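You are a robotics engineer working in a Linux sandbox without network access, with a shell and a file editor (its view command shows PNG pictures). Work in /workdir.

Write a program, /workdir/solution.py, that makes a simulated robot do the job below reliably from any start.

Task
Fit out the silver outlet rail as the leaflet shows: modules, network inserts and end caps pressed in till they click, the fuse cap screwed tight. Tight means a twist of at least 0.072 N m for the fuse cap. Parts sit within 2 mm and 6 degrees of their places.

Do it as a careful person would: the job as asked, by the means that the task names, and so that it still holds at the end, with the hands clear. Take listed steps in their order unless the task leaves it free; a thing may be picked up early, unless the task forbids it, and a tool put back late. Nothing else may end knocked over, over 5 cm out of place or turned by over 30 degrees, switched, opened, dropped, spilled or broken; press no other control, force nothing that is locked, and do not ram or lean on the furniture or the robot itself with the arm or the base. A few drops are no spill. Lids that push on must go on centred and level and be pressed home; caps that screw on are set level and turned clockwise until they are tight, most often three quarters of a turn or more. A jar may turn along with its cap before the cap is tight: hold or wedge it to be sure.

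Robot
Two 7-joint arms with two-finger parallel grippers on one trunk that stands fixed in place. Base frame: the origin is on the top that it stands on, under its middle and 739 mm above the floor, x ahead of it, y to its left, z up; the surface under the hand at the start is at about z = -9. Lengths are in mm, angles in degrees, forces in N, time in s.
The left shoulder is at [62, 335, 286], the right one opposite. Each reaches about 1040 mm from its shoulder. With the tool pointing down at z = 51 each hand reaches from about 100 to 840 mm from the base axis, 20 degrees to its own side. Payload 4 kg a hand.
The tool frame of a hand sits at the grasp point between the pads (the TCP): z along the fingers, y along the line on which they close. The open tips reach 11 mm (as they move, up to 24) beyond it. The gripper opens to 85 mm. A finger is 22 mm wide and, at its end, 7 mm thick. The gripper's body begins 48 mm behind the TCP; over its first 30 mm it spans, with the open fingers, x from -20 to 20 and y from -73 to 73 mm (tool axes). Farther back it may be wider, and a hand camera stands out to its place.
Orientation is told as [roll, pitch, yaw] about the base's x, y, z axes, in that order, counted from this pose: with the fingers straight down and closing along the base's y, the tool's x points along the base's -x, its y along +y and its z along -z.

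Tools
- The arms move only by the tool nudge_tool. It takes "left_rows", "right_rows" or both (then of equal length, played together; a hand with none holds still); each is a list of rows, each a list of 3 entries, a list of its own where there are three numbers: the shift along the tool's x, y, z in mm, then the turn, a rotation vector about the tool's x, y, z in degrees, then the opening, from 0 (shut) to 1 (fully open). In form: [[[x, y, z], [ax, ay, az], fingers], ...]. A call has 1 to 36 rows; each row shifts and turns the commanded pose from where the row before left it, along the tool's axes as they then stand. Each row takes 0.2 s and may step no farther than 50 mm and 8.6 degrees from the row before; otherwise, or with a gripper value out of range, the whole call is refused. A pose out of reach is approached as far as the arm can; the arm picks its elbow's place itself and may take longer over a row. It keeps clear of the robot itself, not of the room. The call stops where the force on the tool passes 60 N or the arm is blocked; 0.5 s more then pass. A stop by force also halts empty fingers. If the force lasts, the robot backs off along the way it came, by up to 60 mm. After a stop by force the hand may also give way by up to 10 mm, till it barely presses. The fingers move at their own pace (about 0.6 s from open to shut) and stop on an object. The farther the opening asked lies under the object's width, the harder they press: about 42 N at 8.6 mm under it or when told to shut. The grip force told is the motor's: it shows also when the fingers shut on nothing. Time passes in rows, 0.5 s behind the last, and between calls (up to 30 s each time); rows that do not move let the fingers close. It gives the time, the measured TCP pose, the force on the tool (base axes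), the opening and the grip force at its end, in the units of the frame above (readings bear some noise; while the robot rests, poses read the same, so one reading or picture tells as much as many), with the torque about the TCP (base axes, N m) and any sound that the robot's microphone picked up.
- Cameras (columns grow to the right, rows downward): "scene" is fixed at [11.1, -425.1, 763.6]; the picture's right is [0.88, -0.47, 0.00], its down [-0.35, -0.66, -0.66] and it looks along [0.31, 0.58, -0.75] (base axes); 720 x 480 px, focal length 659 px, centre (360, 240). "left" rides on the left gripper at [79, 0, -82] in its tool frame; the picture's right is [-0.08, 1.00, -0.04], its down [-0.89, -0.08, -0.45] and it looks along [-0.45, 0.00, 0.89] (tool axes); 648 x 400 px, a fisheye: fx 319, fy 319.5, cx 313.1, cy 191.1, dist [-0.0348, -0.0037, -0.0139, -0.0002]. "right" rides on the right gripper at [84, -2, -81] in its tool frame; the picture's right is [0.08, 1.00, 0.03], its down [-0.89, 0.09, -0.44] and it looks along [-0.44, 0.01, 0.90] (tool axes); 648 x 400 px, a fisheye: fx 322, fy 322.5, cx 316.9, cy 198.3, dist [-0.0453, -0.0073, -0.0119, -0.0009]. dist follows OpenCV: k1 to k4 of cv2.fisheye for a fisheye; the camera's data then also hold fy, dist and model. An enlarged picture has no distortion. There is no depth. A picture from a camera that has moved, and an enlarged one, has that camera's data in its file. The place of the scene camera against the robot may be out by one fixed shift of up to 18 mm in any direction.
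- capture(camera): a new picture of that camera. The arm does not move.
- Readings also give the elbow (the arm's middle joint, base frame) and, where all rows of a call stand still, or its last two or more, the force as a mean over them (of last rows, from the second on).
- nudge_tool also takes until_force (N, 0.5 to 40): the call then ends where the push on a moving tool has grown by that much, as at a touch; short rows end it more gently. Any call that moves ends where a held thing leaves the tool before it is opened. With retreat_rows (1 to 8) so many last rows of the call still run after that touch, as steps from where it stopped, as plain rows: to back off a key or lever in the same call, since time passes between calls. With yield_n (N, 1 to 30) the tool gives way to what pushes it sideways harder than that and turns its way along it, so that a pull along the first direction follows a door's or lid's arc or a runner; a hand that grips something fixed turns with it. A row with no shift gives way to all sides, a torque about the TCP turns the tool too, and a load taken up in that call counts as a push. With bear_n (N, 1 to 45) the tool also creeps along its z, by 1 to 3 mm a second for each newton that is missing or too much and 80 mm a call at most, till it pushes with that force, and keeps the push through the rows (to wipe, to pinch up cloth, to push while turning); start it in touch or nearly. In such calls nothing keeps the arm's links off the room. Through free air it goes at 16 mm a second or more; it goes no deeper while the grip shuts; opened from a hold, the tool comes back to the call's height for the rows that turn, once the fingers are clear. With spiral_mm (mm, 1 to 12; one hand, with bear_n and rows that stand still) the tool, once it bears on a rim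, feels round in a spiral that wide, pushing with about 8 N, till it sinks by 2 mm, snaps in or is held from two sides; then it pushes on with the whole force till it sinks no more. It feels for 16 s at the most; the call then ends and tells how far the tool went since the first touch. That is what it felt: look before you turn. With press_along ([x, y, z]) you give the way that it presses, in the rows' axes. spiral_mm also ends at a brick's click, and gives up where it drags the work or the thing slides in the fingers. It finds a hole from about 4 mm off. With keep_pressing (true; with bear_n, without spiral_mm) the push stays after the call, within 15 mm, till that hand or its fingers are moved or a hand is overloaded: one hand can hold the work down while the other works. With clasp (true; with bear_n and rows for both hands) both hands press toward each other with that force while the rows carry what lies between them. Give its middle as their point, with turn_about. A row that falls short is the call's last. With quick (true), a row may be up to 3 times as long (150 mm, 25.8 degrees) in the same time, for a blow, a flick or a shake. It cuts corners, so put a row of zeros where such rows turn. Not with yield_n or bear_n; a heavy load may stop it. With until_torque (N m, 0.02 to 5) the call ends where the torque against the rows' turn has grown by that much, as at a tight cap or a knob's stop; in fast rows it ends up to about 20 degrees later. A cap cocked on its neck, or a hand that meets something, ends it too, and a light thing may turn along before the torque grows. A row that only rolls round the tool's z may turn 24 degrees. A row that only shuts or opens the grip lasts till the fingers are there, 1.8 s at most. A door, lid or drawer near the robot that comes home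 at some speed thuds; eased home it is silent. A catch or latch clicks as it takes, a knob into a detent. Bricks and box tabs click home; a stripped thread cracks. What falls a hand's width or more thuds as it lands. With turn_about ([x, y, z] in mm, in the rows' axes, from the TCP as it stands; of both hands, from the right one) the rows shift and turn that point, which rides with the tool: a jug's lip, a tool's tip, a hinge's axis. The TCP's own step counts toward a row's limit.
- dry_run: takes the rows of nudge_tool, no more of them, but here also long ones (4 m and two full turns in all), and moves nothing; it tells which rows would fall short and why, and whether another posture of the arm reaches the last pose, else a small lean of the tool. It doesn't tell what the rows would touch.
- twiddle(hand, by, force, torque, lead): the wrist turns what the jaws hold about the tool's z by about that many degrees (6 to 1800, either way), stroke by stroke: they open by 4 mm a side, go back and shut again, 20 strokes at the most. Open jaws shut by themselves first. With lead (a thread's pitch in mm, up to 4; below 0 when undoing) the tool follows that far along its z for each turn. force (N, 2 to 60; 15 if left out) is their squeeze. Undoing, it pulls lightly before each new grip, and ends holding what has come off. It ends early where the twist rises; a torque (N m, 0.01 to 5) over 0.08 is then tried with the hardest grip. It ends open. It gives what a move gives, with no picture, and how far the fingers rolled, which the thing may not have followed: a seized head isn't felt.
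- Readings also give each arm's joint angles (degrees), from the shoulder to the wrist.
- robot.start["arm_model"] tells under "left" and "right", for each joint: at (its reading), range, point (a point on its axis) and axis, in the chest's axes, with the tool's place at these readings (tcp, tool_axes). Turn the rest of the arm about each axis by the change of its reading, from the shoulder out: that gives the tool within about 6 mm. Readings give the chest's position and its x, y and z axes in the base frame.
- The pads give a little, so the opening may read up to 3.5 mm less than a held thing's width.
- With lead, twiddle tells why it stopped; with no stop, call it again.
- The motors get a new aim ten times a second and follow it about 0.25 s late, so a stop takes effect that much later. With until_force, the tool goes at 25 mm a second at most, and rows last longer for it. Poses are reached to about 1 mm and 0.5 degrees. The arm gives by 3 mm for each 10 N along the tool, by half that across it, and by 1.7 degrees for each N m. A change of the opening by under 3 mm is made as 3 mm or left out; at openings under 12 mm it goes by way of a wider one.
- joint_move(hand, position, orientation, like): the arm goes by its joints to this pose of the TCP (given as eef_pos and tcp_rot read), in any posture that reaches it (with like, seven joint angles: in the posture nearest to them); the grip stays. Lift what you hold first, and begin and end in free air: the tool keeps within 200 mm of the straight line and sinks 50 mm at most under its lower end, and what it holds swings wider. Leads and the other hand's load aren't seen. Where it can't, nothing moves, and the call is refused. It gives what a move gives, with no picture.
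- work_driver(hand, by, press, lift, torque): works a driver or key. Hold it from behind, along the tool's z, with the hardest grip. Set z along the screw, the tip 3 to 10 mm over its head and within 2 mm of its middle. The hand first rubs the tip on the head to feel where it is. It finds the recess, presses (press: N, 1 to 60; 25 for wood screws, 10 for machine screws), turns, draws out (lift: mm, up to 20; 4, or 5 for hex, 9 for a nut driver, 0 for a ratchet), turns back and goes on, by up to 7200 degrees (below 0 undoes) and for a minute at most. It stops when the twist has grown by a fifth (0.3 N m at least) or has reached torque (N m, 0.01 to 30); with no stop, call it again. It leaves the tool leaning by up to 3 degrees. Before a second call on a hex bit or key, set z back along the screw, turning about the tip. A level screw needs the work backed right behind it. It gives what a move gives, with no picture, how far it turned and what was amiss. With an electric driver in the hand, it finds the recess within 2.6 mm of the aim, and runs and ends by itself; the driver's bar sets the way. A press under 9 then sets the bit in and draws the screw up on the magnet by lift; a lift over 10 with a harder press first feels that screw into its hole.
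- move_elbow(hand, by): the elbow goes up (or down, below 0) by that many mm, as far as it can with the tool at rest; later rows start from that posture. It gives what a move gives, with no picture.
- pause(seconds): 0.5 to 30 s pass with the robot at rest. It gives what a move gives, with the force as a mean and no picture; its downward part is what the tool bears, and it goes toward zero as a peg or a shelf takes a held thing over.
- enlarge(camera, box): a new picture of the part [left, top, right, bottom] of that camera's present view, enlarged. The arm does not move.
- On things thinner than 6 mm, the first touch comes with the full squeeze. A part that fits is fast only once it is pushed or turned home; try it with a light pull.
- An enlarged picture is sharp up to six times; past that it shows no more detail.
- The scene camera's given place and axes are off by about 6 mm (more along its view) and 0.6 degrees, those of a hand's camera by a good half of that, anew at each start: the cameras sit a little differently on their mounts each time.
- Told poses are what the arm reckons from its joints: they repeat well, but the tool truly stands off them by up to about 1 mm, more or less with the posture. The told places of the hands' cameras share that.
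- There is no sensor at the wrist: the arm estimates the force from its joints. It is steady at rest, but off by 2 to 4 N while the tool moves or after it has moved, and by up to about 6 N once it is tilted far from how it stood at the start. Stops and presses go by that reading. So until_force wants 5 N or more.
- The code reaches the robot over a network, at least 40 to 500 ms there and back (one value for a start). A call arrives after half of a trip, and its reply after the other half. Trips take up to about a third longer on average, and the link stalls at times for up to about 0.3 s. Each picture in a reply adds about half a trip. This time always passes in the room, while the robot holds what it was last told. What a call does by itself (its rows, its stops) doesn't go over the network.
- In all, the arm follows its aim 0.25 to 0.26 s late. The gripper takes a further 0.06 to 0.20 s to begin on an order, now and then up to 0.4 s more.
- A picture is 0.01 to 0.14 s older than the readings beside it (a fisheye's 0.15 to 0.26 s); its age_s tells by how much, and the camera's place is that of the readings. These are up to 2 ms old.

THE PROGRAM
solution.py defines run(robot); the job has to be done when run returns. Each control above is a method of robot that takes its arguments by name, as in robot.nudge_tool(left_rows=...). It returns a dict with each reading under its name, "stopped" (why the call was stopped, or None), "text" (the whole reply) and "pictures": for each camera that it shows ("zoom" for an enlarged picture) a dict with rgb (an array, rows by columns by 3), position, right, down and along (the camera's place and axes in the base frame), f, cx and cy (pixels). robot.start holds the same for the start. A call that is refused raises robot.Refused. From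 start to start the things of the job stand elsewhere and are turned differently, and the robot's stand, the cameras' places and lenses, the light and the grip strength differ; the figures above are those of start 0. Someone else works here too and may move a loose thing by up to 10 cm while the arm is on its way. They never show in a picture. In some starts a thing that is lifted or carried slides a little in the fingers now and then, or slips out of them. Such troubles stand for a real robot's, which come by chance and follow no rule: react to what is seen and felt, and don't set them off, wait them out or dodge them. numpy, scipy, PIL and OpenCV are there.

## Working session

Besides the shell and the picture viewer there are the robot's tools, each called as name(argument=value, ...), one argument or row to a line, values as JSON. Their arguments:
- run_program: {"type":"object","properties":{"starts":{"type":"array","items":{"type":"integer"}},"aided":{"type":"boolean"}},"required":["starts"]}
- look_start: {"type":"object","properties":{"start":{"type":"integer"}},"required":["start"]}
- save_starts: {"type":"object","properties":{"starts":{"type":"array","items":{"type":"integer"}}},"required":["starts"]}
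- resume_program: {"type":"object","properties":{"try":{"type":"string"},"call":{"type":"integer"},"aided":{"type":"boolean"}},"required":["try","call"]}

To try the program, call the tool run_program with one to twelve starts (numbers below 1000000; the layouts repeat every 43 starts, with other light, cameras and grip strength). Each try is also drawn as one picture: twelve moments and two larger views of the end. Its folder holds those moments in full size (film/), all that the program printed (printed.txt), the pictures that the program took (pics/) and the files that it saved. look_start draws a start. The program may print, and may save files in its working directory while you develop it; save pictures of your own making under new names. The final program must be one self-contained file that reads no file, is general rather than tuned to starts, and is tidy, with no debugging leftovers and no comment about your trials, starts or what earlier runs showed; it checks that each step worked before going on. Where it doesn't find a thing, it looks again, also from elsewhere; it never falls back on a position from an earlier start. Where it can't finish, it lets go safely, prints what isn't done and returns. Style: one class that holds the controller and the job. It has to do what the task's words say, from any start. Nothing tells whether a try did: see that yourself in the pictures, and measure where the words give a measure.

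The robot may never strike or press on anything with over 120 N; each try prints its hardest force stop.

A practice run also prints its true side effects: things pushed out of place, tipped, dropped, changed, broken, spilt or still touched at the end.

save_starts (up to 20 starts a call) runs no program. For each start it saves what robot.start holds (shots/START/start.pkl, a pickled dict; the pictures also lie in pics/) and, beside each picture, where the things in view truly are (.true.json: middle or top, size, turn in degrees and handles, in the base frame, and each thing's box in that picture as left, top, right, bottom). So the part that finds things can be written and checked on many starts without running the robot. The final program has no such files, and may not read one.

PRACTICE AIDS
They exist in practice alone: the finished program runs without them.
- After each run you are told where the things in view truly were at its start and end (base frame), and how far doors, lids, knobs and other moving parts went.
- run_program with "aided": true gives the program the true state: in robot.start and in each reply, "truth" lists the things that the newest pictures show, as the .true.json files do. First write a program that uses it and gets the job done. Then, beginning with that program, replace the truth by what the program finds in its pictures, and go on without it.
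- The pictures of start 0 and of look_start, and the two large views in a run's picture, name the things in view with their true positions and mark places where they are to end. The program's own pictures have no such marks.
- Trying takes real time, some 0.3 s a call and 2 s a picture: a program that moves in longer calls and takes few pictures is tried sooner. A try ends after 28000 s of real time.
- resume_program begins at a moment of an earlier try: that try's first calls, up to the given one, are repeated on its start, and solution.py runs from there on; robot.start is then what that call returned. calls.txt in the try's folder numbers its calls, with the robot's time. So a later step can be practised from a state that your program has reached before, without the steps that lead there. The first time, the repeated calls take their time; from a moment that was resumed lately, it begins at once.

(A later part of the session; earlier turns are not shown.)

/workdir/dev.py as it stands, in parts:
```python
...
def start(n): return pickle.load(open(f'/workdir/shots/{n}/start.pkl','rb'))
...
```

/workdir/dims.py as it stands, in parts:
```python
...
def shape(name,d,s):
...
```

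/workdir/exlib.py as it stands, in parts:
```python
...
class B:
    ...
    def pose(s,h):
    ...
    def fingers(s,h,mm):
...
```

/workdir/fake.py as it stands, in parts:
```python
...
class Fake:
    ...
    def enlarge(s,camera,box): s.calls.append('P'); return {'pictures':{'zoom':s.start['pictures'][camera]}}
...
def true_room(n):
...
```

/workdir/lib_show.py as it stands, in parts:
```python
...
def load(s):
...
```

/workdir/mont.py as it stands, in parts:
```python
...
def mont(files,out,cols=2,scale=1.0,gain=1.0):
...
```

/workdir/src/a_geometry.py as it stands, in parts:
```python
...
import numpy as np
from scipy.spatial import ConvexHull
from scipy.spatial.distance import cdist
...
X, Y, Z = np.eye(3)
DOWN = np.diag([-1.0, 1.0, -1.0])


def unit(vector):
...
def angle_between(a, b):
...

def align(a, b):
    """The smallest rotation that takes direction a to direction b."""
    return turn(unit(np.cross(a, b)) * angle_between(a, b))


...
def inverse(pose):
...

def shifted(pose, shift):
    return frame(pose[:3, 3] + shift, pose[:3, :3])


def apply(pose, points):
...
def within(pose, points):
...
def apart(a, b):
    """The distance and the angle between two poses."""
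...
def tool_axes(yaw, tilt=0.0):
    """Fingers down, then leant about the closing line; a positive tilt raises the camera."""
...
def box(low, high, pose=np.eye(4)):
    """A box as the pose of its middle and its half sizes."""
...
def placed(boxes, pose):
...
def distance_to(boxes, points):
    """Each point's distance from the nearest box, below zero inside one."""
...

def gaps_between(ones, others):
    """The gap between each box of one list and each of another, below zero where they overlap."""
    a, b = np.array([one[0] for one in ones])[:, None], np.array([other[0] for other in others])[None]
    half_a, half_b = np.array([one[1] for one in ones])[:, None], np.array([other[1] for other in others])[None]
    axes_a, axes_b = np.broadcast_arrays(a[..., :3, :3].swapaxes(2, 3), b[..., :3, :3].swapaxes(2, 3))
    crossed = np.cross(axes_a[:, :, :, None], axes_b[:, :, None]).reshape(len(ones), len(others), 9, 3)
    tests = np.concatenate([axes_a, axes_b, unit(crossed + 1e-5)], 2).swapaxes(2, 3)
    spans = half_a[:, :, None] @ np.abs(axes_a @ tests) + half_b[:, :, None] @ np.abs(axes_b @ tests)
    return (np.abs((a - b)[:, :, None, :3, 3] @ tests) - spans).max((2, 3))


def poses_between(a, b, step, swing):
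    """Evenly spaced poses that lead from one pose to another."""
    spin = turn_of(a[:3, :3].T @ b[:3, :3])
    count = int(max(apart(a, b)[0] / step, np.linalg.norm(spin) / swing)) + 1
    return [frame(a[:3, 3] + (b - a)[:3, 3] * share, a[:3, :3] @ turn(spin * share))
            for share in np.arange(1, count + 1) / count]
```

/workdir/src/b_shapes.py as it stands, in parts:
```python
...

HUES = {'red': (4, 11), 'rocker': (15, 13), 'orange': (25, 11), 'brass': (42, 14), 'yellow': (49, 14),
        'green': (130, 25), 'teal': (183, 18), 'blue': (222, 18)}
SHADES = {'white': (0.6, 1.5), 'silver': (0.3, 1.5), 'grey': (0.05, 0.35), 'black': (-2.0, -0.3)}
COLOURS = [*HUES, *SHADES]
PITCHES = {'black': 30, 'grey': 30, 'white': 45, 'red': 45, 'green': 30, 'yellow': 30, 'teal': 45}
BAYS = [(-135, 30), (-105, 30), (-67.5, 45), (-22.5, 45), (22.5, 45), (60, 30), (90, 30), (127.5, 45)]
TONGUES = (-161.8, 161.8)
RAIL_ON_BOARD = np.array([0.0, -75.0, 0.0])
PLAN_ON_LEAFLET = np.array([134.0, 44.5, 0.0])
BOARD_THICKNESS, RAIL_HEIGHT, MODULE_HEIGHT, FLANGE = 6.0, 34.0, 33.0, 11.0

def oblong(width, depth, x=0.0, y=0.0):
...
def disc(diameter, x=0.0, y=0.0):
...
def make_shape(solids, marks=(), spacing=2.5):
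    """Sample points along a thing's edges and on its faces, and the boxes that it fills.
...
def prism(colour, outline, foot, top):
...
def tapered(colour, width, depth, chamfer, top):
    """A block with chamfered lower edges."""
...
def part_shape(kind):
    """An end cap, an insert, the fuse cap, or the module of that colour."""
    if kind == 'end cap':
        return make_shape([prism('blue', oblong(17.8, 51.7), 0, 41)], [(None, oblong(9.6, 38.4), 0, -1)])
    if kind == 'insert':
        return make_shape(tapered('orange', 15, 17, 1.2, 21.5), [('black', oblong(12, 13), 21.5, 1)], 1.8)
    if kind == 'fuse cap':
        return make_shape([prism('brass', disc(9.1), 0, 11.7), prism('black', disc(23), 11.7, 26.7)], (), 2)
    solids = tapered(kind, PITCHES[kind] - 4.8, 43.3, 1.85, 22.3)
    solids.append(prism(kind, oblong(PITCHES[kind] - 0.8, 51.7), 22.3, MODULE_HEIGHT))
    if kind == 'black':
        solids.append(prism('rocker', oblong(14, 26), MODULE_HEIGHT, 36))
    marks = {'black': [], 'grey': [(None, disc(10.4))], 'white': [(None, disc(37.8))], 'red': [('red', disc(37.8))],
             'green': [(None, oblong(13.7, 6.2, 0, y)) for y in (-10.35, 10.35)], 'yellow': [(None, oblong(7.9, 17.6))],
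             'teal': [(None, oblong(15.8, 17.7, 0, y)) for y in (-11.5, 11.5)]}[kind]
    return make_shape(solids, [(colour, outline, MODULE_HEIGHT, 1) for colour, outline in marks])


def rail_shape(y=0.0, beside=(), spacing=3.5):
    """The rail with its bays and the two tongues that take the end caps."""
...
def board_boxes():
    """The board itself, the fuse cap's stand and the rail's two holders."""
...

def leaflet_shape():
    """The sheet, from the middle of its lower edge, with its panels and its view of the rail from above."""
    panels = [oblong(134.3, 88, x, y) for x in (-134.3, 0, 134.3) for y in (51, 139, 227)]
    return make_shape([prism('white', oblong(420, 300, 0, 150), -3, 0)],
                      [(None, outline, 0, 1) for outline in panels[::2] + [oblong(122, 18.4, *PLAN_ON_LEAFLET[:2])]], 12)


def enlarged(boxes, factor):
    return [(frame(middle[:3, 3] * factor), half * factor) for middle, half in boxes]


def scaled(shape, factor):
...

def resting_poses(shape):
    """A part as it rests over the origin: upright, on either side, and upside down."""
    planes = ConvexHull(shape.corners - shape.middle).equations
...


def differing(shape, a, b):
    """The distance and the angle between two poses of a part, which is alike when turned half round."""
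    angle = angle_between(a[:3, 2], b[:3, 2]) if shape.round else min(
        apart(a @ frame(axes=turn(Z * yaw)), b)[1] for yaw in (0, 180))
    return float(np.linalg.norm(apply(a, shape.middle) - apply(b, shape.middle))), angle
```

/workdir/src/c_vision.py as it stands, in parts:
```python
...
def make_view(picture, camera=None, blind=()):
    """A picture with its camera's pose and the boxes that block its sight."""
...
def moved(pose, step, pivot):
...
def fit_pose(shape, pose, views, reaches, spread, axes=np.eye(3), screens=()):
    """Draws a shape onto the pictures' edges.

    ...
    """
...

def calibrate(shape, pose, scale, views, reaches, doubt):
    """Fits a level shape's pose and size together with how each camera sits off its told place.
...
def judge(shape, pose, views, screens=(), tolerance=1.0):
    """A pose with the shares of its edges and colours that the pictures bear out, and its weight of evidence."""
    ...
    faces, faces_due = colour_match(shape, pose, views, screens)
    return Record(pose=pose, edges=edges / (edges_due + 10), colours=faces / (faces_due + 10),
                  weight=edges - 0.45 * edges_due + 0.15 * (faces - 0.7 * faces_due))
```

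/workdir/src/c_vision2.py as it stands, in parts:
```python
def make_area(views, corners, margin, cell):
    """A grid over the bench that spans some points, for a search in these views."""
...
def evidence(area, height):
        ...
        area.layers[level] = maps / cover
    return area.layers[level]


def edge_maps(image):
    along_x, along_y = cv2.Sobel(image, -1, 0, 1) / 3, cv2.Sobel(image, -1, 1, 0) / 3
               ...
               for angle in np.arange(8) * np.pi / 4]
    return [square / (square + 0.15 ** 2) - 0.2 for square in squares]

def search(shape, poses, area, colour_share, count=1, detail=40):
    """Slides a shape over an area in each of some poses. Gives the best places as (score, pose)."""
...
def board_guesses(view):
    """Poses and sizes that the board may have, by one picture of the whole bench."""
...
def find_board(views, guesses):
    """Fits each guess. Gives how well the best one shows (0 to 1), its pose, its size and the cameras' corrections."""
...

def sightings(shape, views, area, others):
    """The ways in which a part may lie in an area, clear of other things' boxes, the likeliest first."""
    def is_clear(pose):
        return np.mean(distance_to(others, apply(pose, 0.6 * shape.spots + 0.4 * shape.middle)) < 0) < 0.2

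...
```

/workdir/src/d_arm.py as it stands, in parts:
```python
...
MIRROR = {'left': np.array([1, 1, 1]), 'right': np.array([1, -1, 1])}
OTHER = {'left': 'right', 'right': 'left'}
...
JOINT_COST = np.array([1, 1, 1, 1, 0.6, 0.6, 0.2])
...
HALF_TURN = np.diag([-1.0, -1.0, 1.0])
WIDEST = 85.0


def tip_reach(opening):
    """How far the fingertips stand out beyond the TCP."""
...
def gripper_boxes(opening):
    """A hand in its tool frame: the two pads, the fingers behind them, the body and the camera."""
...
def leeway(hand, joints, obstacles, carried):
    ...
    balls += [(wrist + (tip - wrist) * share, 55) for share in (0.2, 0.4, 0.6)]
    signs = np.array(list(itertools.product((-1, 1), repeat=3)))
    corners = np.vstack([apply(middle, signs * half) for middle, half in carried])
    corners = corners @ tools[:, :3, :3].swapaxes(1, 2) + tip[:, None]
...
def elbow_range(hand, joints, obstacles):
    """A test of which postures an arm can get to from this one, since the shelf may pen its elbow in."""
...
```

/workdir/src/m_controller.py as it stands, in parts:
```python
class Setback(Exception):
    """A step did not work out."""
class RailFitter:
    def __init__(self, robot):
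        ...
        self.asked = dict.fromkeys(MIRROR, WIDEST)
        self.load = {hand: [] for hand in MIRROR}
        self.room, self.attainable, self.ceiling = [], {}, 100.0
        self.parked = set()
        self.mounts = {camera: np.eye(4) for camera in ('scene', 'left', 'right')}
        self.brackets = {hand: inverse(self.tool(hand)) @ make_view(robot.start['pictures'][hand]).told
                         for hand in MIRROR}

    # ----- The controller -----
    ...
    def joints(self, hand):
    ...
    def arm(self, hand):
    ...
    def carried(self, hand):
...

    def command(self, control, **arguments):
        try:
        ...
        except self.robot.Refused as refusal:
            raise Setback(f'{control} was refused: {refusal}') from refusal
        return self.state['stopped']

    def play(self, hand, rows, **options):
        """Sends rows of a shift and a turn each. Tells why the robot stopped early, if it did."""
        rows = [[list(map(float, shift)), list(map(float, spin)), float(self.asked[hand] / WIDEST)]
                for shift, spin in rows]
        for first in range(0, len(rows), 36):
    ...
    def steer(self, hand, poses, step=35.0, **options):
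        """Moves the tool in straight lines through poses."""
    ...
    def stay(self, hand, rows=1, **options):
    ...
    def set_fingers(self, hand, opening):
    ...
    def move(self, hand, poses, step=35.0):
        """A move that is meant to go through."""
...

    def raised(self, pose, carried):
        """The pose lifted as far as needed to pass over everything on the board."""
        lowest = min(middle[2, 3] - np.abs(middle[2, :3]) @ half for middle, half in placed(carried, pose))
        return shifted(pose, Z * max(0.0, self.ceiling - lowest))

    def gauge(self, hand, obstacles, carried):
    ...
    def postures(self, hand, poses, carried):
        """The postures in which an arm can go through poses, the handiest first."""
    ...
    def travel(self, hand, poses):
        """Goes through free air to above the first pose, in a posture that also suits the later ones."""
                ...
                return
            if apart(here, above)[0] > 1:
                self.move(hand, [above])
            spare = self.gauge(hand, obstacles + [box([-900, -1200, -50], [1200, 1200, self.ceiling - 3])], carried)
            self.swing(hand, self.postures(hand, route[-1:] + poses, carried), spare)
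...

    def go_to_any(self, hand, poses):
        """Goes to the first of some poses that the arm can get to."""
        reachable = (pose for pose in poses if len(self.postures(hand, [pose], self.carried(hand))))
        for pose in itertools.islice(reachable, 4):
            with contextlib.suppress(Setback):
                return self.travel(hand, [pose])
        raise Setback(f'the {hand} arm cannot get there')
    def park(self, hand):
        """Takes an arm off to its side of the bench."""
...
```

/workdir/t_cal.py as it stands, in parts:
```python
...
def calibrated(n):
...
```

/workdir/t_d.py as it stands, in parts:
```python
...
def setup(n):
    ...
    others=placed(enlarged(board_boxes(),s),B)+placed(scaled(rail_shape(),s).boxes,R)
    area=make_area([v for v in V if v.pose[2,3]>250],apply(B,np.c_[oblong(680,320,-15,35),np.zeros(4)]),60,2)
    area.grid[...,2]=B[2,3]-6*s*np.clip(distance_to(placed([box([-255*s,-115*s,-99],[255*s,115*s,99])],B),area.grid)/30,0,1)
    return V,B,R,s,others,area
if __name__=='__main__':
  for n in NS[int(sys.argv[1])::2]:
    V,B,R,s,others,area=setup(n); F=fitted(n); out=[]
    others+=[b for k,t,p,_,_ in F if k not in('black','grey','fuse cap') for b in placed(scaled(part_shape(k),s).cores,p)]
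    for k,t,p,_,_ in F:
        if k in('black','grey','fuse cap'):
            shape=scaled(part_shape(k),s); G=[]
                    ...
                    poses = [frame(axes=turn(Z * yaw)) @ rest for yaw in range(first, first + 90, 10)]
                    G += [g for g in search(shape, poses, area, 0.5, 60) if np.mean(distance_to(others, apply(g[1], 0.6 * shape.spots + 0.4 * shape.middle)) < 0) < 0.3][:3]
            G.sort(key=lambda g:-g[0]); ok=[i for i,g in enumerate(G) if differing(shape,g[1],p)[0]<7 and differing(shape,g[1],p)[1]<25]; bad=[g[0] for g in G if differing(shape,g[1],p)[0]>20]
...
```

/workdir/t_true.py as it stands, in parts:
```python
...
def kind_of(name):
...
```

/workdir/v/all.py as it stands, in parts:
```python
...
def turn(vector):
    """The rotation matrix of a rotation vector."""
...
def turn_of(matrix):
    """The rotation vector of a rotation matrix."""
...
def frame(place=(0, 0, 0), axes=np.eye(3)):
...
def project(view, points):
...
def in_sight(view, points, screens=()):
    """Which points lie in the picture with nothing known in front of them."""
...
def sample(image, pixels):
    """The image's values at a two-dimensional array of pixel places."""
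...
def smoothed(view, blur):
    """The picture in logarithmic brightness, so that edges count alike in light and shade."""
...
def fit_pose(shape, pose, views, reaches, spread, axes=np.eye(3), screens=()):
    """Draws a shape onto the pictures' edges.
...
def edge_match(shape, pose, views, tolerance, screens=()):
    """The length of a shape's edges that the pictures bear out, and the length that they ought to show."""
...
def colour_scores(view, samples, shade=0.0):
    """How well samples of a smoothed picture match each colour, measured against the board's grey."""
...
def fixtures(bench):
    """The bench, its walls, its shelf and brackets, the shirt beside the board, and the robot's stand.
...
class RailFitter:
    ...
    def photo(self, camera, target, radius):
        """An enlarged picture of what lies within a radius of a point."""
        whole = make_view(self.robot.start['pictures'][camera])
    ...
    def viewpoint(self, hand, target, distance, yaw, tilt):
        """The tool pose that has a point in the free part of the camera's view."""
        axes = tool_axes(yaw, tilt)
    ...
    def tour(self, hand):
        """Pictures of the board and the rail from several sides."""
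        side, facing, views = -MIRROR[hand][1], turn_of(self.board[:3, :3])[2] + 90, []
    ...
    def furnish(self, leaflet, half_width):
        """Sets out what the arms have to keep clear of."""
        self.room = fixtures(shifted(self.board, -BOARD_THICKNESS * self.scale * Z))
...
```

View /workdir/v/a.png

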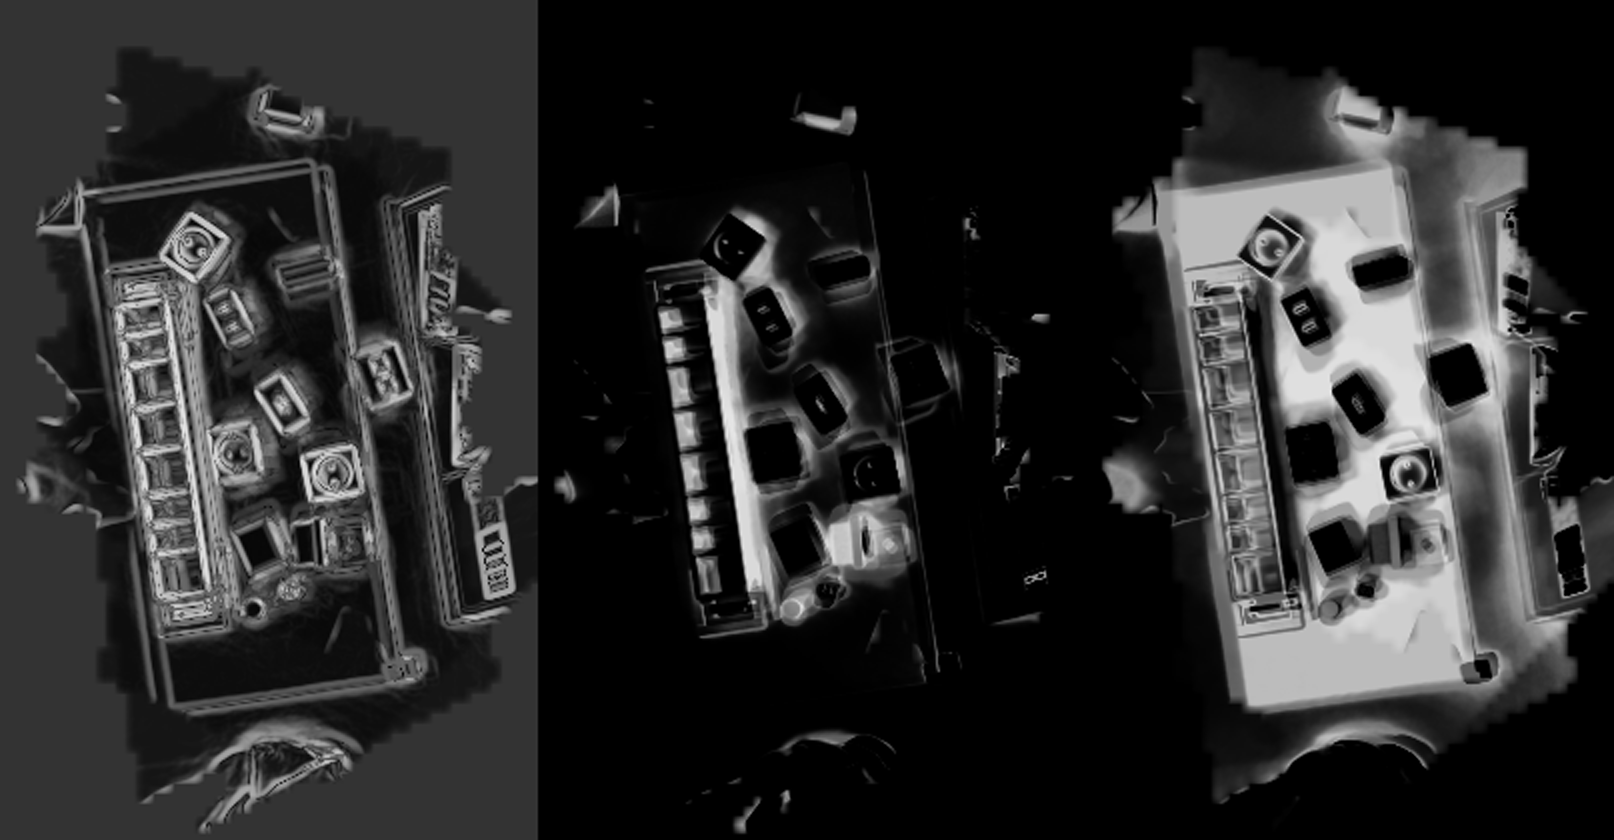

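```bash
cd /workdir && python - <<'E'
p='/workdir/src/c_vision2.py'; t=open(p).read()
a=t.index("def make_area("); b=t.index("def edge_maps(")
t=t[:a]+'''def make_area(views, corners, margin, cell, known=()):
    """A grid over the bench that spans some points, for a search in what the views show beside known boxes."""
    low, high = np.min(corners, 0)[:2] - margin, np.max(corners, 0)[:2] + margin
    grid = np.stack(np.meshgrid(*(np.arange(a, b, cell) for a, b in zip(low, high)), [0.0], indexing='ij'), -1)
    masks = [np.ones(view.rgb.shape[:2], np.float32) for view in views]
    for (view, mask), (middle, half) in itertools.product(zip(views, masks), known):
        outline = apply(middle, CORNERS * (half + 1.5))
        if within(view.pose, outline)[:, 2].min() > 10:
            cv2.fillConvexPoly(mask, cv2.convexHull(np.int32(project(view, outline))), 0)
    return Record(views=views, masks=masks, grid=np.float32(grid[:, :, 0]), cell=cell, layers={})


def evidence(area, height):
    """Maps of the area at a height: what speaks for an edge in each of eight directions, and for each colour."""
    level = round(height / (2 * area.cell))
    if level not in area.layers:
        points = area.grid + Z * level * 2 * area.cell
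        coarse = points[2::5, 2::5]
        maps = np.zeros((8 + len(COLOURS), *points.shape[:2]), np.float32)
        cover = np.full(points.shape[:2], 0.4, np.float32)
        for view, mask in zip(area.views, area.masks):
            seen = in_sight(view, coarse.reshape(-1, 3)).reshape(coarse.shape[:2])
            if seen.any():
                distance = np.median(np.linalg.norm(coarse[seen] - view.pose[:3, 3], axis=1))
                seen = cv2.resize(np.float32(seen), points.shape[1::-1])
                rows, columns = (slice(indices.min(), indices.max() + 1) for indices in np.nonzero(seen))
                pixels = project(view, points[rows, columns])
                flat = sample(smoothed(view, 0.6 * area.cell * view.focal[0] / distance), pixels)
                seen = seen[rows, columns] * sample(mask, pixels)
                maps[:, rows, columns] += seen * np.array(edge_maps(flat) + colour_scores(view, flat))
                cover[rows, columns] += seen
        area.layers[level] = maps / cover
    return area.layers[level]


'''+t[b:]
t=t.replace("< 0) < 0.2","< 0) < 0.3")
open(p,'w').write(t)
p='/workdir/src/a_geometry.py'; t=open(p).read()
t=t.replace("DOWN = np.diag([-1.0, 1.0, -1.0])\n","DOWN = np.diag([-1.0, 1.0, -1.0])\nCORNERS = np.array(list(itertools.product((-1, 1), repeat=3)))\n")
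open(p,'w').write(t)
p='/workdir/src/d_arm.py'; t=open(p).read()
t=t.replace("    signs = np.array(list(itertools.product((-1, 1), repeat=3)))\n","").replace("signs * half","CORNERS * half")
open(p,'w').write(t)
p='/workdir/src/b_shapes.py'; t=open(p).read()
t=t.replace("""        return make_shape(tapered('orange', 15, 17, 1.2, 21.5), [('black', oblong(12, 13), 21.5, 1)], 1.8)""","""        port = [('black', oblong(12, 13), 21.5, 1), (None, oblong(7.5, 2.6), 21.5, 1)]
        return make_shape(tapered('orange', 15, 17, 1.2, 21.5), port, 1.8)""").replace("'orange': (25, 11)","'orange': (25, 15)")
open(p,'w').write(t)
t=open('t_d.py').read()
t=t.replace("""    area=make_area([v for v in V if v.pose[2,3]>250],apply(B,np.c_[oblong(680,320,-15,35),np.zeros(4)]),60,2)
    area.grid""","""    return V,B,R,s,others
def mk(V,B,s,others):
    area=make_area([v for v in V if v.pose[2,3]>250],apply(B,np.c_[oblong(680,320,-15,35),np.zeros(4)]),60,2,others[2:])
    area.grid""").replace("    return V,B,R,s,others,area","    return area").replace("V,B,R,s,others,area=","V,B,R,s,others=").replace("    for k,t,p,_,_ in F:\n        if k in(","    area=mk(V,B,s,others)\n    for k,t,p,_,_ in F:\n        if k in(")
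open('t_d.py','w').write(t)
E
python t_d.py 0 & python t_d.py 1; wait; sed -i 's/square + 0.15 \*\* 2) - 0.2/square + 0.1 ** 2) - 0.25/' src/c_vision2.py; echo;  python t_d.py 0 & python t_d.py 1; wait
```

```text
43 black rank [0] 0.65 vs 0.43; fuse cap rank [0] 0.97 vs 0.50; grey rank [0] 0.63 vs 0.61;
44 black rank [0] 0.67 vs 0.49; fuse cap rank [0] 0.78 vs 0.50; grey rank [0] 0.67 vs 0.65;
45 black rank [0] 0.69 vs 0.48; fuse cap rank [0] 0.80 vs 0.53; grey rank [0] 0.57 vs 0.56;
47 black rank [0] 0.77 vs 0.50; fuse cap rank [0] 0.73 vs 0.52; grey rank [0] 0.80 vs 0.55;
48 black rank [0] 0.67 vs 0.50; fuse cap rank [0] 0.79 vs 0.65; grey rank [0] 0.93 vs 0.58;
49 black rank [0] 0.70 vs 0.53; fuse cap rank [0] 0.82 vs 0.52; grey rank [0] 0.58 vs 0.56;
55 black rank [0] 0.78 vs 0.46; fuse cap rank [0] 0.54 vs 0.47; grey rank [0] 0.95 vs 0.54;
58 black rank [0] 0.70 vs 0.53; fuse cap rank [0] 0.83 vs 0.54; grey rank [0] 0.79 vs 0.60;
67 black rank [0] 0.70 vs 0.52; fuse cap rank [0] 0.80 vs 0.54; grey rank [0] 0.74 vs 0.58;
81 black rank [0] 0.57 vs 0.51; fuse cap rank [0] 0.59 vs 0.48; grey rank [11] 0.48 vs 0.52;
85 black rank [0] 0.66 vs 0.50; fuse cap rank [0] 0.60 vs 0.55; grey rank [0] 0.85 vs 0.53;

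43 black rank [0] 0.68 vs 0.45; fuse cap rank [0] 0.97 vs 0.50; grey rank [0] 0.66 vs 0.60;
44 black rank [0] 0.70 vs 0.50; fuse cap rank [0] 0.81 vs 0.50; grey rank [0] 0.71 vs 0.67;
45 black rank [0] 0.72 vs 0.49; fuse cap rank [0] 0.83 vs 0.52; grey rank [0] 0.61 vs 0.56;
47 black rank [0] 0.80 vs 0.48; fuse cap rank [0] 0.76 vs 0.54; grey rank [0] 0.82 vs 0.59;
48 black rank [0] 0.70 vs 0.51; fuse cap rank [0] 0.82 vs 0.65; grey rank [0] 0.95 vs 0.61;
49 black rank [0] 0.72 vs 0.54; fuse cap rank [0] 0.85 vs 0.52; grey rank [0] 0.63 vs 0.60;
55 black rank [0] 0.80 vs 0.45; fuse cap rank [0] 0.54 vs 0.48; grey rank [0] 0.96 vs 0.53;
58 black rank [0] 0.74 vs 0.55; fuse cap rank [0] 0.82 vs 0.54; grey rank [0] 0.82 vs 0.62;
67 black rank [0] 0.72 vs 0.52; fuse cap rank [0] 0.79 vs 0.54; grey rank [0] 0.78 vs 0.56;
81 black rank [0] 0.59 vs 0.53; fuse cap rank [0] 0.61 vs 0.48; grey rank [2] 0.51 vs 0.53;
85 black rank [0] 0.70 vs 0.53; fuse cap rank [0] 0.60 vs 0.57; grey rank [0] 0.87 vs 0.57;
```

```bash
cd /workdir && python - <<'E'
p='/workdir/src/b_shapes.py'; t=open(p).read()
a=t.index("def leaflet_shape("); b=t.index("def enlarged(")
t=t[:a]+'''def leaflet_shape():
    """The sheet's lowest row of panels, from the middle of its lower edge, with the rail as seen from above."""
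    prints = [oblong(134.3, 88, x, 51) for x in (-134.3, 134.3)] + [oblong(122, 18.4, *PLAN_ON_LEAFLET[:2])]
    return make_shape([prism('white', oblong(420, 95, 0, 47.5), -3, 0)], [(None, outline, 0, 1) for outline in prints], 8)


'''+t[b:]
open(p,'w').write(t)
p='/workdir/src/c_vision2.py'; t=open(p).read()
t=t.replace("def sightings(",'''def find_leaflet(views, board, known):
    """The leaflet that leans behind the board: how well it shows (0 to 1) and its pose."""
    shape, results = leaflet_shape(), []
    area = make_area(views, apply(board, [[x, y, 0] for x in (-160, 160) for y in (130, 250)]), 230, 3, known)
    area.grid[..., 2] = board[2, 3] - 3
    poses = [frame(axes=board[:3, :3] @ turn(Z * yaw) @ turn(X * 60)) for yaw in np.arange(-12, 12.1, 1.5)]
    for _, pose in search(shape, poses, area, 0, 8, 130):
        pose, _ = fit_pose(shape, pose, views, [8, 6, 4, 3, 2, 2], [8, 8, 2, 2, 0.2, 2], board[:3, :3], known)
        shown, due = edge_match(shape, pose, views, 1.5, known)
        results.append((shown / (due + 300), pose))
    return max(results, key=lambda result: result[0])


def sightings(''')
open(p,'w').write(t)
E
cat > t_leaf.py <<'E'
from t_d import *
ims=[]
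for n in NS:
    V,B,R,s,others=setup(n); W=[v for v in V if v.pose[2,3]>250]; t=time.time()
    sc,L=find_leaflet(W,B,others[2:]); T=[x for x in calibrated(n)[1] if 'leaflet' in x['name']][0]
    print(n,'%.2f'%sc,within(frame([*T['centre'][:2],B[2,3]],turn(Z*T['yaw'])),L[:3,3]),turn_of(turn(Z*-T['yaw'])@L[:3,:3]),within(B,L[:3,3]),'%.1fs'%(time.time()-t))
    P=apply(L,np.stack(np.meshgrid(np.arange(-225,225,.6),np.arange(110,-10,-.6),[0]),-1)[:,:,0]); acc=0;k=1e-3
    for v in W:
        ok=in_sight(v,P.reshape(-1,3)).reshape(*P.shape[:2],1); acc=acc+ok*sample(np.float32(v.rgb),project(v,P))/v.grey*90; k=k+ok
    im=np.uint8(np.clip(acc/k,0,255))[...,::-1].copy()
    for x,y,z in leaflet_shape().points: cv2.circle(im,(int((x+225)/.6),int((110-y)/.6)),1,(0,255,0),-1)
    ims.append(im)
mont(ims,'v/a.png',2)
E
python t_leaf.py
```

```text
43 0.65 [  6.63 -95.11   1.65] [58.39 -0.26 -0.41] [-92.7  189.63   1.64] 1.9s
44 0.74 [  1.16 -94.74  -2.7 ] [58.57 -0.39  0.24] [ 31.27 184.64  -2.66] 1.9s
45 0.81 [  1.09 -96.88  -0.31] [57.74  0.12  0.22] [ -0.33 197.3   -0.3 ] 1.8s
47 0.80 [  0.42 -95.98   1.06] [57.17 -0.05  0.13] [ -0.68 197.07   1.07] 1.8s
48 0.72 [ -8.46 -96.34  -0.34] [57.45 -0.09 -0.13] [ -8.51 197.56  -0.39] 1.8s
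49 0.78 [ -0.06 -95.9    0.73] [58.79 -0.02 -0.06] [ 26.97 194.92   0.66] 1.9s
55 0.83 [  1.23 -97.46   0.13] [59.65  0.31  0.37] [ 12.69 176.38   0.16] 1.8s
58 0.81 [ -0.12 -96.11   0.44] [59.25 -0.05 -0.19] [-22.81 194.38   0.41] 1.9s
67 0.80 [  0.58 -97.03   1.38] [57.89 -0.01  0.28] [  4.98 201.16   1.35] 1.8s
81 0.79 [  1.51 -95.87   1.73] [59.2   0.06  0.45] [  1.15 197.35   1.73] 1.8s
85 0.84 [  0.05 -96.57   0.43] [59.53 -0.3  -0.21] [ 86.02 172.11   0.31] 1.8s
```

View /workdir/v/a.png

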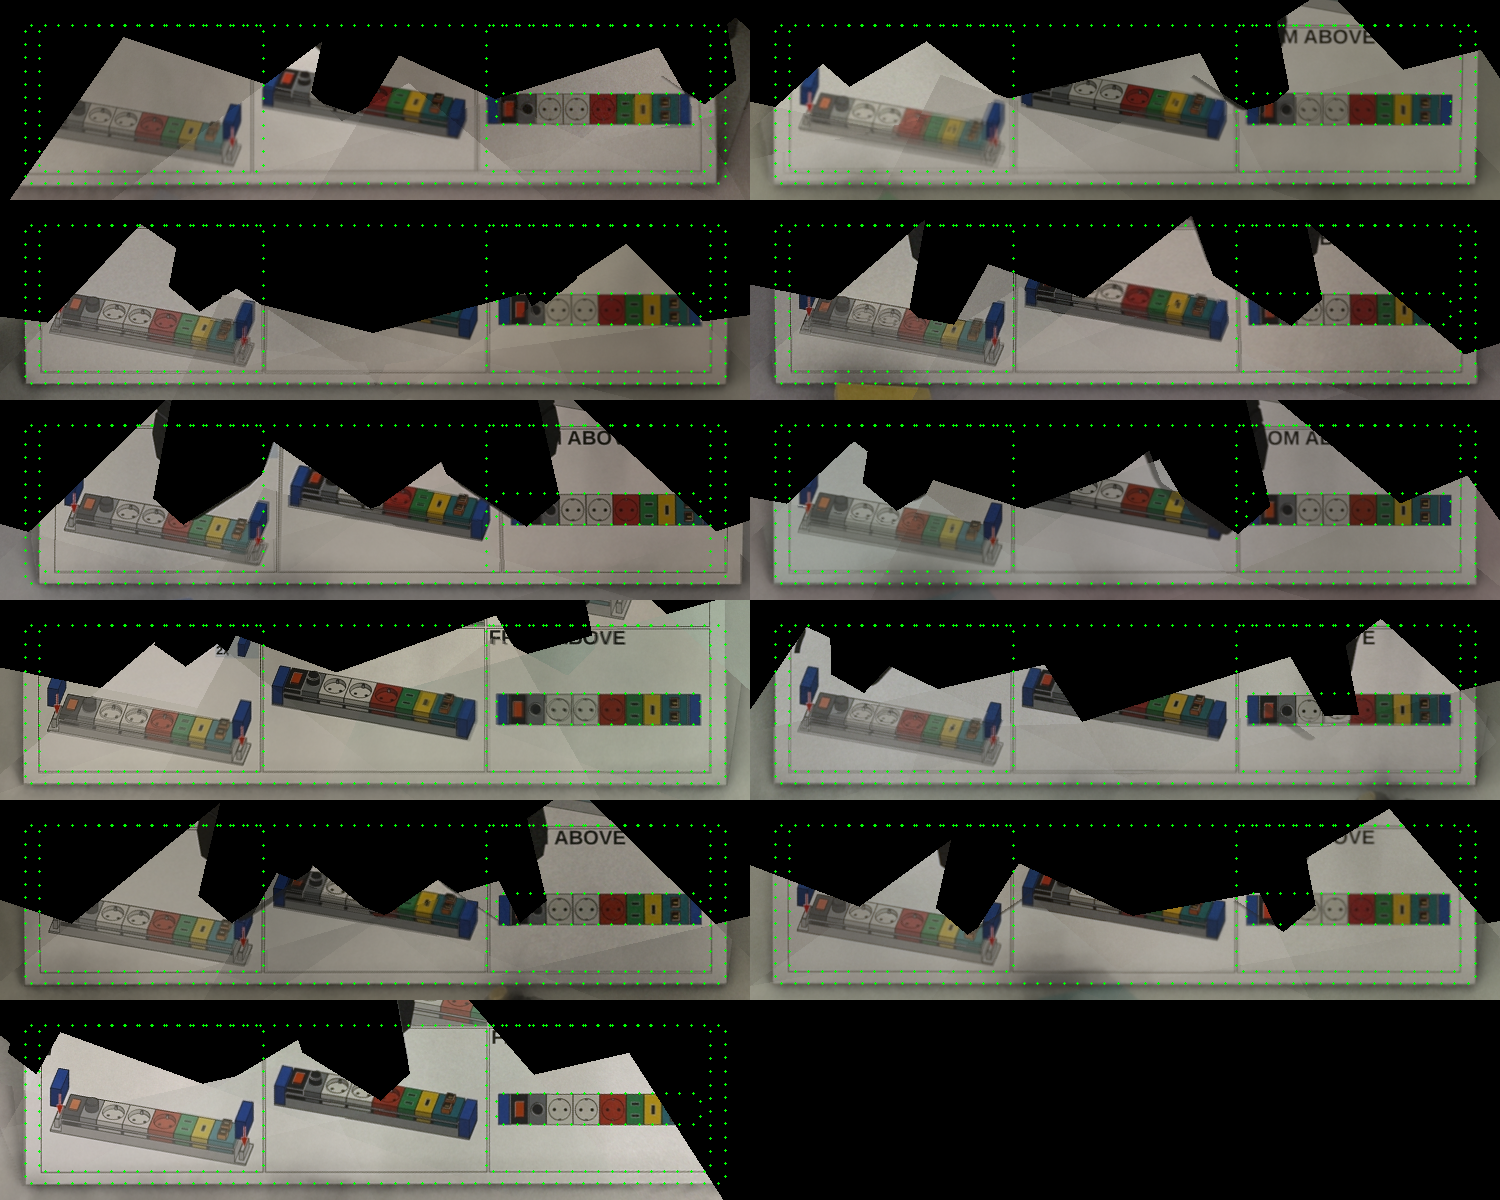

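```bash
cd /workdir && python - <<'E'
p='/workdir/src/a_geometry.py'; t=open(p).read()
a=t.index("def gaps_between("); b=t.index("def poses_between(")
t=t[:a]+'''def least_gaps(ones, others, shifts, enough=6.0):
    """For each shift of some boxes, their least gap from other boxes: below zero where they overlap."""
    a, b = np.array([one[0] for one in ones])[:, None], np.array([other[0] for other in others])[None]
    half_a, half_b = np.array([one[1] for one in ones])[:, None], np.array([other[1] for other in others])[None]
    axes_a, axes_b = np.broadcast_arrays(a[..., :3, :3].swapaxes(2, 3), b[..., :3, :3].swapaxes(2, 3))
    crossed = np.cross(axes_a[:, :, :, None], axes_b[:, :, None]).reshape(len(ones), len(others), 9, 3)
    tests = np.concatenate([axes_a, axes_b, unit(crossed + 1e-5)], 2).swapaxes(2, 3)
    spans = (half_a[:, :, None] @ np.abs(axes_a @ tests) + half_b[:, :, None] @ np.abs(axes_b @ tests))[:, :, 0]
    mean = shifts.mean(0)
    offsets = (((a - b)[:, :, None, :3, 3] + mean) @ tests)[:, :, 0]
    near = (np.abs(offsets) - spans).max(2) < enough + np.linalg.norm(shifts - mean, axis=1).max()
    gaps = np.abs((shifts - mean) @ tests[near] + offsets[near][:, None]) - spans[near][:, None]
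    return gaps.max(2).min(0, initial=enough)


def lowest(boxes):
    return min(middle[2, 3] - np.abs(middle[2, :3]) @ half for middle, half in boxes)


def highest(boxes):
    return max(middle[2, 3] + np.abs(middle[2, :3]) @ half for middle, half in boxes)


'''+t[b:]
t=t.replace('''def shifted(pose, shift):''','''def yawed(angle):
    return frame(axes=turn(Z * angle))


def shifted(pose, shift):''')
open(p,'w').write(t)

p='/workdir/src/b_shapes.py'; t=open(p).read()
t=t.replace("a @ frame(axes=turn(Z * yaw))","a @ yawed(yaw)")
t=t.replace('''def resting_poses(''','''def joined(shape, additions):
    """A shape with others added to it, each at its place."""
    whole = Record(**vars(shape))
    for other, place in additions:
        for name in ('points', 'tangents', 'normals', 'bright', 'smooth', 'lengths', 'spots', 'facing', 'colours'):
            added = getattr(other, name) + place if name in ('points', 'spots') else getattr(other, name)
            setattr(whole, name, np.concatenate([getattr(whole, name), added]))
        whole.boxes = whole.boxes + placed(other.boxes, frame(place))
        whole.cores = whole.cores + placed(other.cores, frame(place))
    return whole


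def seats_for(order, scale):
    """The leaflet's steps: the kind of part, its place on the rail, and the heights above that place
    at which it enters and at which it stands by itself."""
    top = RAIL_HEIGHT + MODULE_HEIGHT - MODULE_BODY
    along = {kind: x for kind, (x, _) in zip(order, BAYS)}
    steps = [(kind, [x, 0, RAIL_HEIGHT - MODULE_BODY], MODULE_BODY, 9) for kind, (x, _) in zip(order, BAYS)]
    steps.append(('fuse cap', [along['grey'], 0, top - 11.7], 11.7, 5))
    steps += [('insert', [along['teal'], y, top - 13.5], 13.5, 7.5) for y in (-11.5, 11.5)]
    steps += [('end cap', [x, 0, 0], 24.3, 11) for x in TONGUES]
    return [Record(kind=kind, place=np.multiply(place, scale), entry=entry * scale, stand=stand * scale, done=False)
            for kind, place, entry, stand in steps]


def resting_poses(''')
t=t.replace("MODULE_HEIGHT, FLANGE = 6.0, 34.0, 33.0, 11.0","MODULE_HEIGHT, MODULE_BODY = 6.0, 34.0, 33.0, 22.3").replace("1.85, 22.3)","1.85, MODULE_BODY)").replace("51.7), 22.3, MODULE","51.7), MODULE_BODY, MODULE")
t=t.replace("PLAN_ON_LEAFLET = np.array([134.0, 44.5, 0.0])","PLAN_ON_LEAFLET, PLAN_SCALE = np.array([134.0, 44.5, 0.0]), 0.357")
open(p,'w').write(t)

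p='/workdir/src/c_vision2.py'; t=open(p).read()
t=t.replace("turn(X * 60)","turn(X * 58)").replace("frame(axes=turn(Z * yaw))","yawed(yaw)")
a=t.index("def sightings(")
t=t[:a]+'''def read_order(view, leaflet):
    """How plainly the leaflet's view from above reads (0 to 1), and the modules that it shows in the bays."""
    def samples(points):
        return sample(smoothed(view, 1.2), project(view, apply(leaflet, PLAN_ON_LEAFLET + points * PLAN_SCALE)))

    kinds, readings = [*PITCHES, 'white'], []
    paper = np.median(samples(np.linspace([-150, -50, 0], [150, -50, 0])[None]), (0, 1))
    lit = Record(grey=(np.exp(paper) - 40) / 2.3)
    fields = np.array([[[x + dx, y, 0] for dx in (-7, 0, 7) for y in (-21, -18, 18, 21)]
                       for x in [x for x, _ in BAYS] + list(TONGUES)])
    misfit = np.array([[PITCHES[kind] != pitch for kind in kinds] for _, pitch in BAYS])
    for shift in itertools.product(range(-36, 37, 3), (-4, 0, 4), [0]):
        scores = np.mean(colour_scores(lit, samples(fields + shift)), 2).T
        table = scores[:len(BAYS), [COLOURS.index(kind) for kind in kinds]] - 9 * misfit
        bays, chosen = linear_sum_assignment(table, maximize=True)
        clarity = np.mean([*table[bays, chosen], *scores[len(BAYS):, COLOURS.index('blue')]])
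        readings.append((clarity, [kinds[index] for index in chosen]))
    return max(readings)


def sightings(shape, views, area, others):
    """The ways in which a part may well lie in an area, clear of other things' boxes, the likeliest first."""
    def is_clear(pose):
        return np.mean(distance_to(others, apply(pose, 0.6 * shape.spots + 0.4 * shape.middle)) < 0) < 0.3

    guesses = []
    for rest, sweep in zip(resting_poses(shape), (90, 360, 0, 90) if shape.round else (180, 360, 360, 180)):
        for first in range(0, sweep, 90):
            poses = [yawed(yaw) @ rest for yaw in range(first, first + 90, 10)]
            guesses += [guess for guess in search(shape, poses, area, 0.5, 12) if is_clear(guess[1])][:4]
    guesses.sort(key=lambda guess: -guess[0])
    found, tried = [], []
    for score, pose in guesses:
        middle = apply(pose, shape.middle)
        crowd = sum(np.linalg.norm(middle - other) < 20 for other in tried)
        if score > max(0.25, guesses[0][0] - 0.25) and len(tried) < 24 and crowd < 8:
            tried.append(middle)
            near = [other for other in others if distance_to([other], middle) < 80]
            showing = [view for view in views if in_sight(view, middle[None])[0]]
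            pose, _ = fit_pose(shape, pose, showing, [5, 4, 3, 2, 1.5, 1.2], [4, 4, 3, 6, 6, 10], screens=near)
            found.append(judge(shape, pose, showing, near))
    return sorted((sighting for sighting in found if sighting.credible and is_clear(sighting.pose)),
                  key=lambda sighting: -sighting.weight)
'''
open(p,'w').write(t)
p='/workdir/src/c_vision.py'; t=open(p).read()
a=t.index("    return Record(pose=pose, edges=")
t=t[:a]+'''    edge_share, colour_share = edges / (edges_due + 10), faces / (faces_due + 10)
    return Record(pose=pose, edges=edge_share, colours=colour_share, credible=edge_share > 0.45 and colour_share > 0.5,
                  weight=edges - 0.4 * edges_due + 0.15 * (faces - 0.7 * faces_due))
'''
open(p,'w').write(t)
p='/workdir/src/a_geometry.py'; t=open(p).read()
t=t.replace("from scipy.spatial import","from scipy.optimize import linear_sum_assignment\nfrom scipy.spatial import")
open(p,'w').write(t)
E
cat > src/f_holds.py <<'E'

# ---------------------------------------------------------------------------------------------
# Holds. A hold is a pair of a part's faces and the tool's axes in the part's frame.
# ---------------------------------------------------------------------------------------------

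PAD_WIDTH, LEAST_GAP, LETTING_GO = 22.0, 1.3, 6.0
LEANS = (0, 10, 20, 30, 35, 40, 45, 50, 55, 60, 70, 80)


def holds_of(kind, shape):
    """The holds that a part offers. The switch is never taken by its rocker."""
    blocks = [(middle[:3, 3], half) for middle, half in shape.boxes if half[2] > 4]
    if shape.round:
        faces = [(blocks[1][0], blocks[1][1] * [0.45, 1, 1], 1)]
    else:
        faces = [(centre, half, axis) for centre, half in blocks for axis in (0, 1)]
    if kind != 'black':
        faces.append((shape.middle, np.append(blocks[0][1][:2], shape.middle[2]), 2))
    holds = []
    for (centre, half, axis), spin, quarter, lean, sense in itertools.product(
            faces, range(0, 180, 30) if shape.round else [0], range(0, 360, 90), LEANS, (-1, 1)):
        closing = np.eye(3)[axis]
        along = turn(closing * (quarter + lean)) @ np.roll(closing, 1)
        axes = turn(Z * spin) @ np.column_stack([np.cross(sense * closing, along), sense * closing, along])
        holds.append(Record(face=frame(centre, turn(Z * spin)), extent=half * (1 - closing), width=2 * half[axis],
                            axes=axes, wider=[other for other in shape.boxes if other[1][axis] > half[axis] + 0.5],
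                            places=None))
    return holds


def spread_out(hold):
    """Works out where the TCP may be in a hold, how much of the part the pads then touch, and how poor that is."""
    def lattice(margin):
        counts = (hold.extent > 0) * np.round((hold.extent + margin) / 1.5)
        return apply(hold.face, 1.5 * np.mgrid[tuple(slice(-count, count + 1) for count in counts)].reshape(3, -1).T)

    if hold.places is None:
        aside, _, along = hold.axes.T
        face, tips = lattice(-0.75), lattice(5)
        tips = tips[(np.abs((tips - hold.face[:3, 3]) @ aside) < 16) & (tips @ along < (face @ along).min() + 30)]
        touching = np.abs(face @ aside - (tips @ aside)[:, None]) < PAD_WIDTH / 2
        touching = touching * np.clip(((tips @ along)[:, None] - face @ along) / 1.5 + 0.5, 0, 1)
        areas, places = touching.sum(1) * 1.5 ** 2, tips - along * tip_reach(hold.width)
        good = areas > 50
        if hold.wider:
            good &= least_gaps(placed(gripper_boxes(hold.width), frame(axes=hold.axes)), hold.wider, places) > 2
        hold.places, hold.areas = places[good], areas[good]
        hold.levers = np.linalg.norm((touching[good] @ face[:, :2]), axis=1) / touching[good].sum(1)
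        hold.costs = 150 / hold.areas + 0.08 * hold.levers + 0.02 * np.abs((tips[good] - hold.face[:3, 3]) @ aside)
    return len(hold.places) > 0


def lean_cost(axes):
    """How awkward it is to work with the tool's axes so; a camera that hangs low sees poorly."""
    lean = angle_between(axes[:, 2], -Z)
    return np.inf if lean > 63 or abs(axes[2, 1]) > 0.4 else lean / 50 + max(0.0, -axes[2, 0]) / 2


def way_up(tool):
    """The upward direction in which open fingers pass a part's sides."""
    return unit(Z - tool[2, 1] * tool[:3, 1])


def descent(tool, height=40.0):
    return [shifted(tool, way_up(tool) * height), tool]


def room_for(tool, shifts, openings, things):
    """For each shift of a tool's pose, the hand's least gap from things as it comes down to there."""
    hand = [(middle, half + (2.5 if index > 1 else 0)) for opening in openings
            for index, (middle, half) in enumerate(gripper_boxes(opening))]
    return np.min([least_gaps(placed(hand, tool), things, shifts + way_up(tool) * lift) for lift in (0, 12)], 0)


def tightness(gaps):
    return np.where(gaps < LEAST_GAP, np.inf, 2 / np.clip(gaps, LEAST_GAP, 4) - 0.5)
E
cat > src/n_looking.py <<'E'
    # ----- What is where -----

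    def pose_of(self, part):
        return self.rail @ frame(part.seat.place) if part.seat else part.pose

    def things(self, but=None):
        """The boxes of the board, the rail and every part whose place is known."""
        boxes = placed(enlarged(board_boxes(), self.scale), self.board) + placed(self.bare_rail.boxes, self.rail)
        for part in self.parts:
            if part is not but and (part.seat or part.known):
                boxes += placed(part.shape.boxes, self.pose_of(part))
        return boxes

    def ground(self, points):
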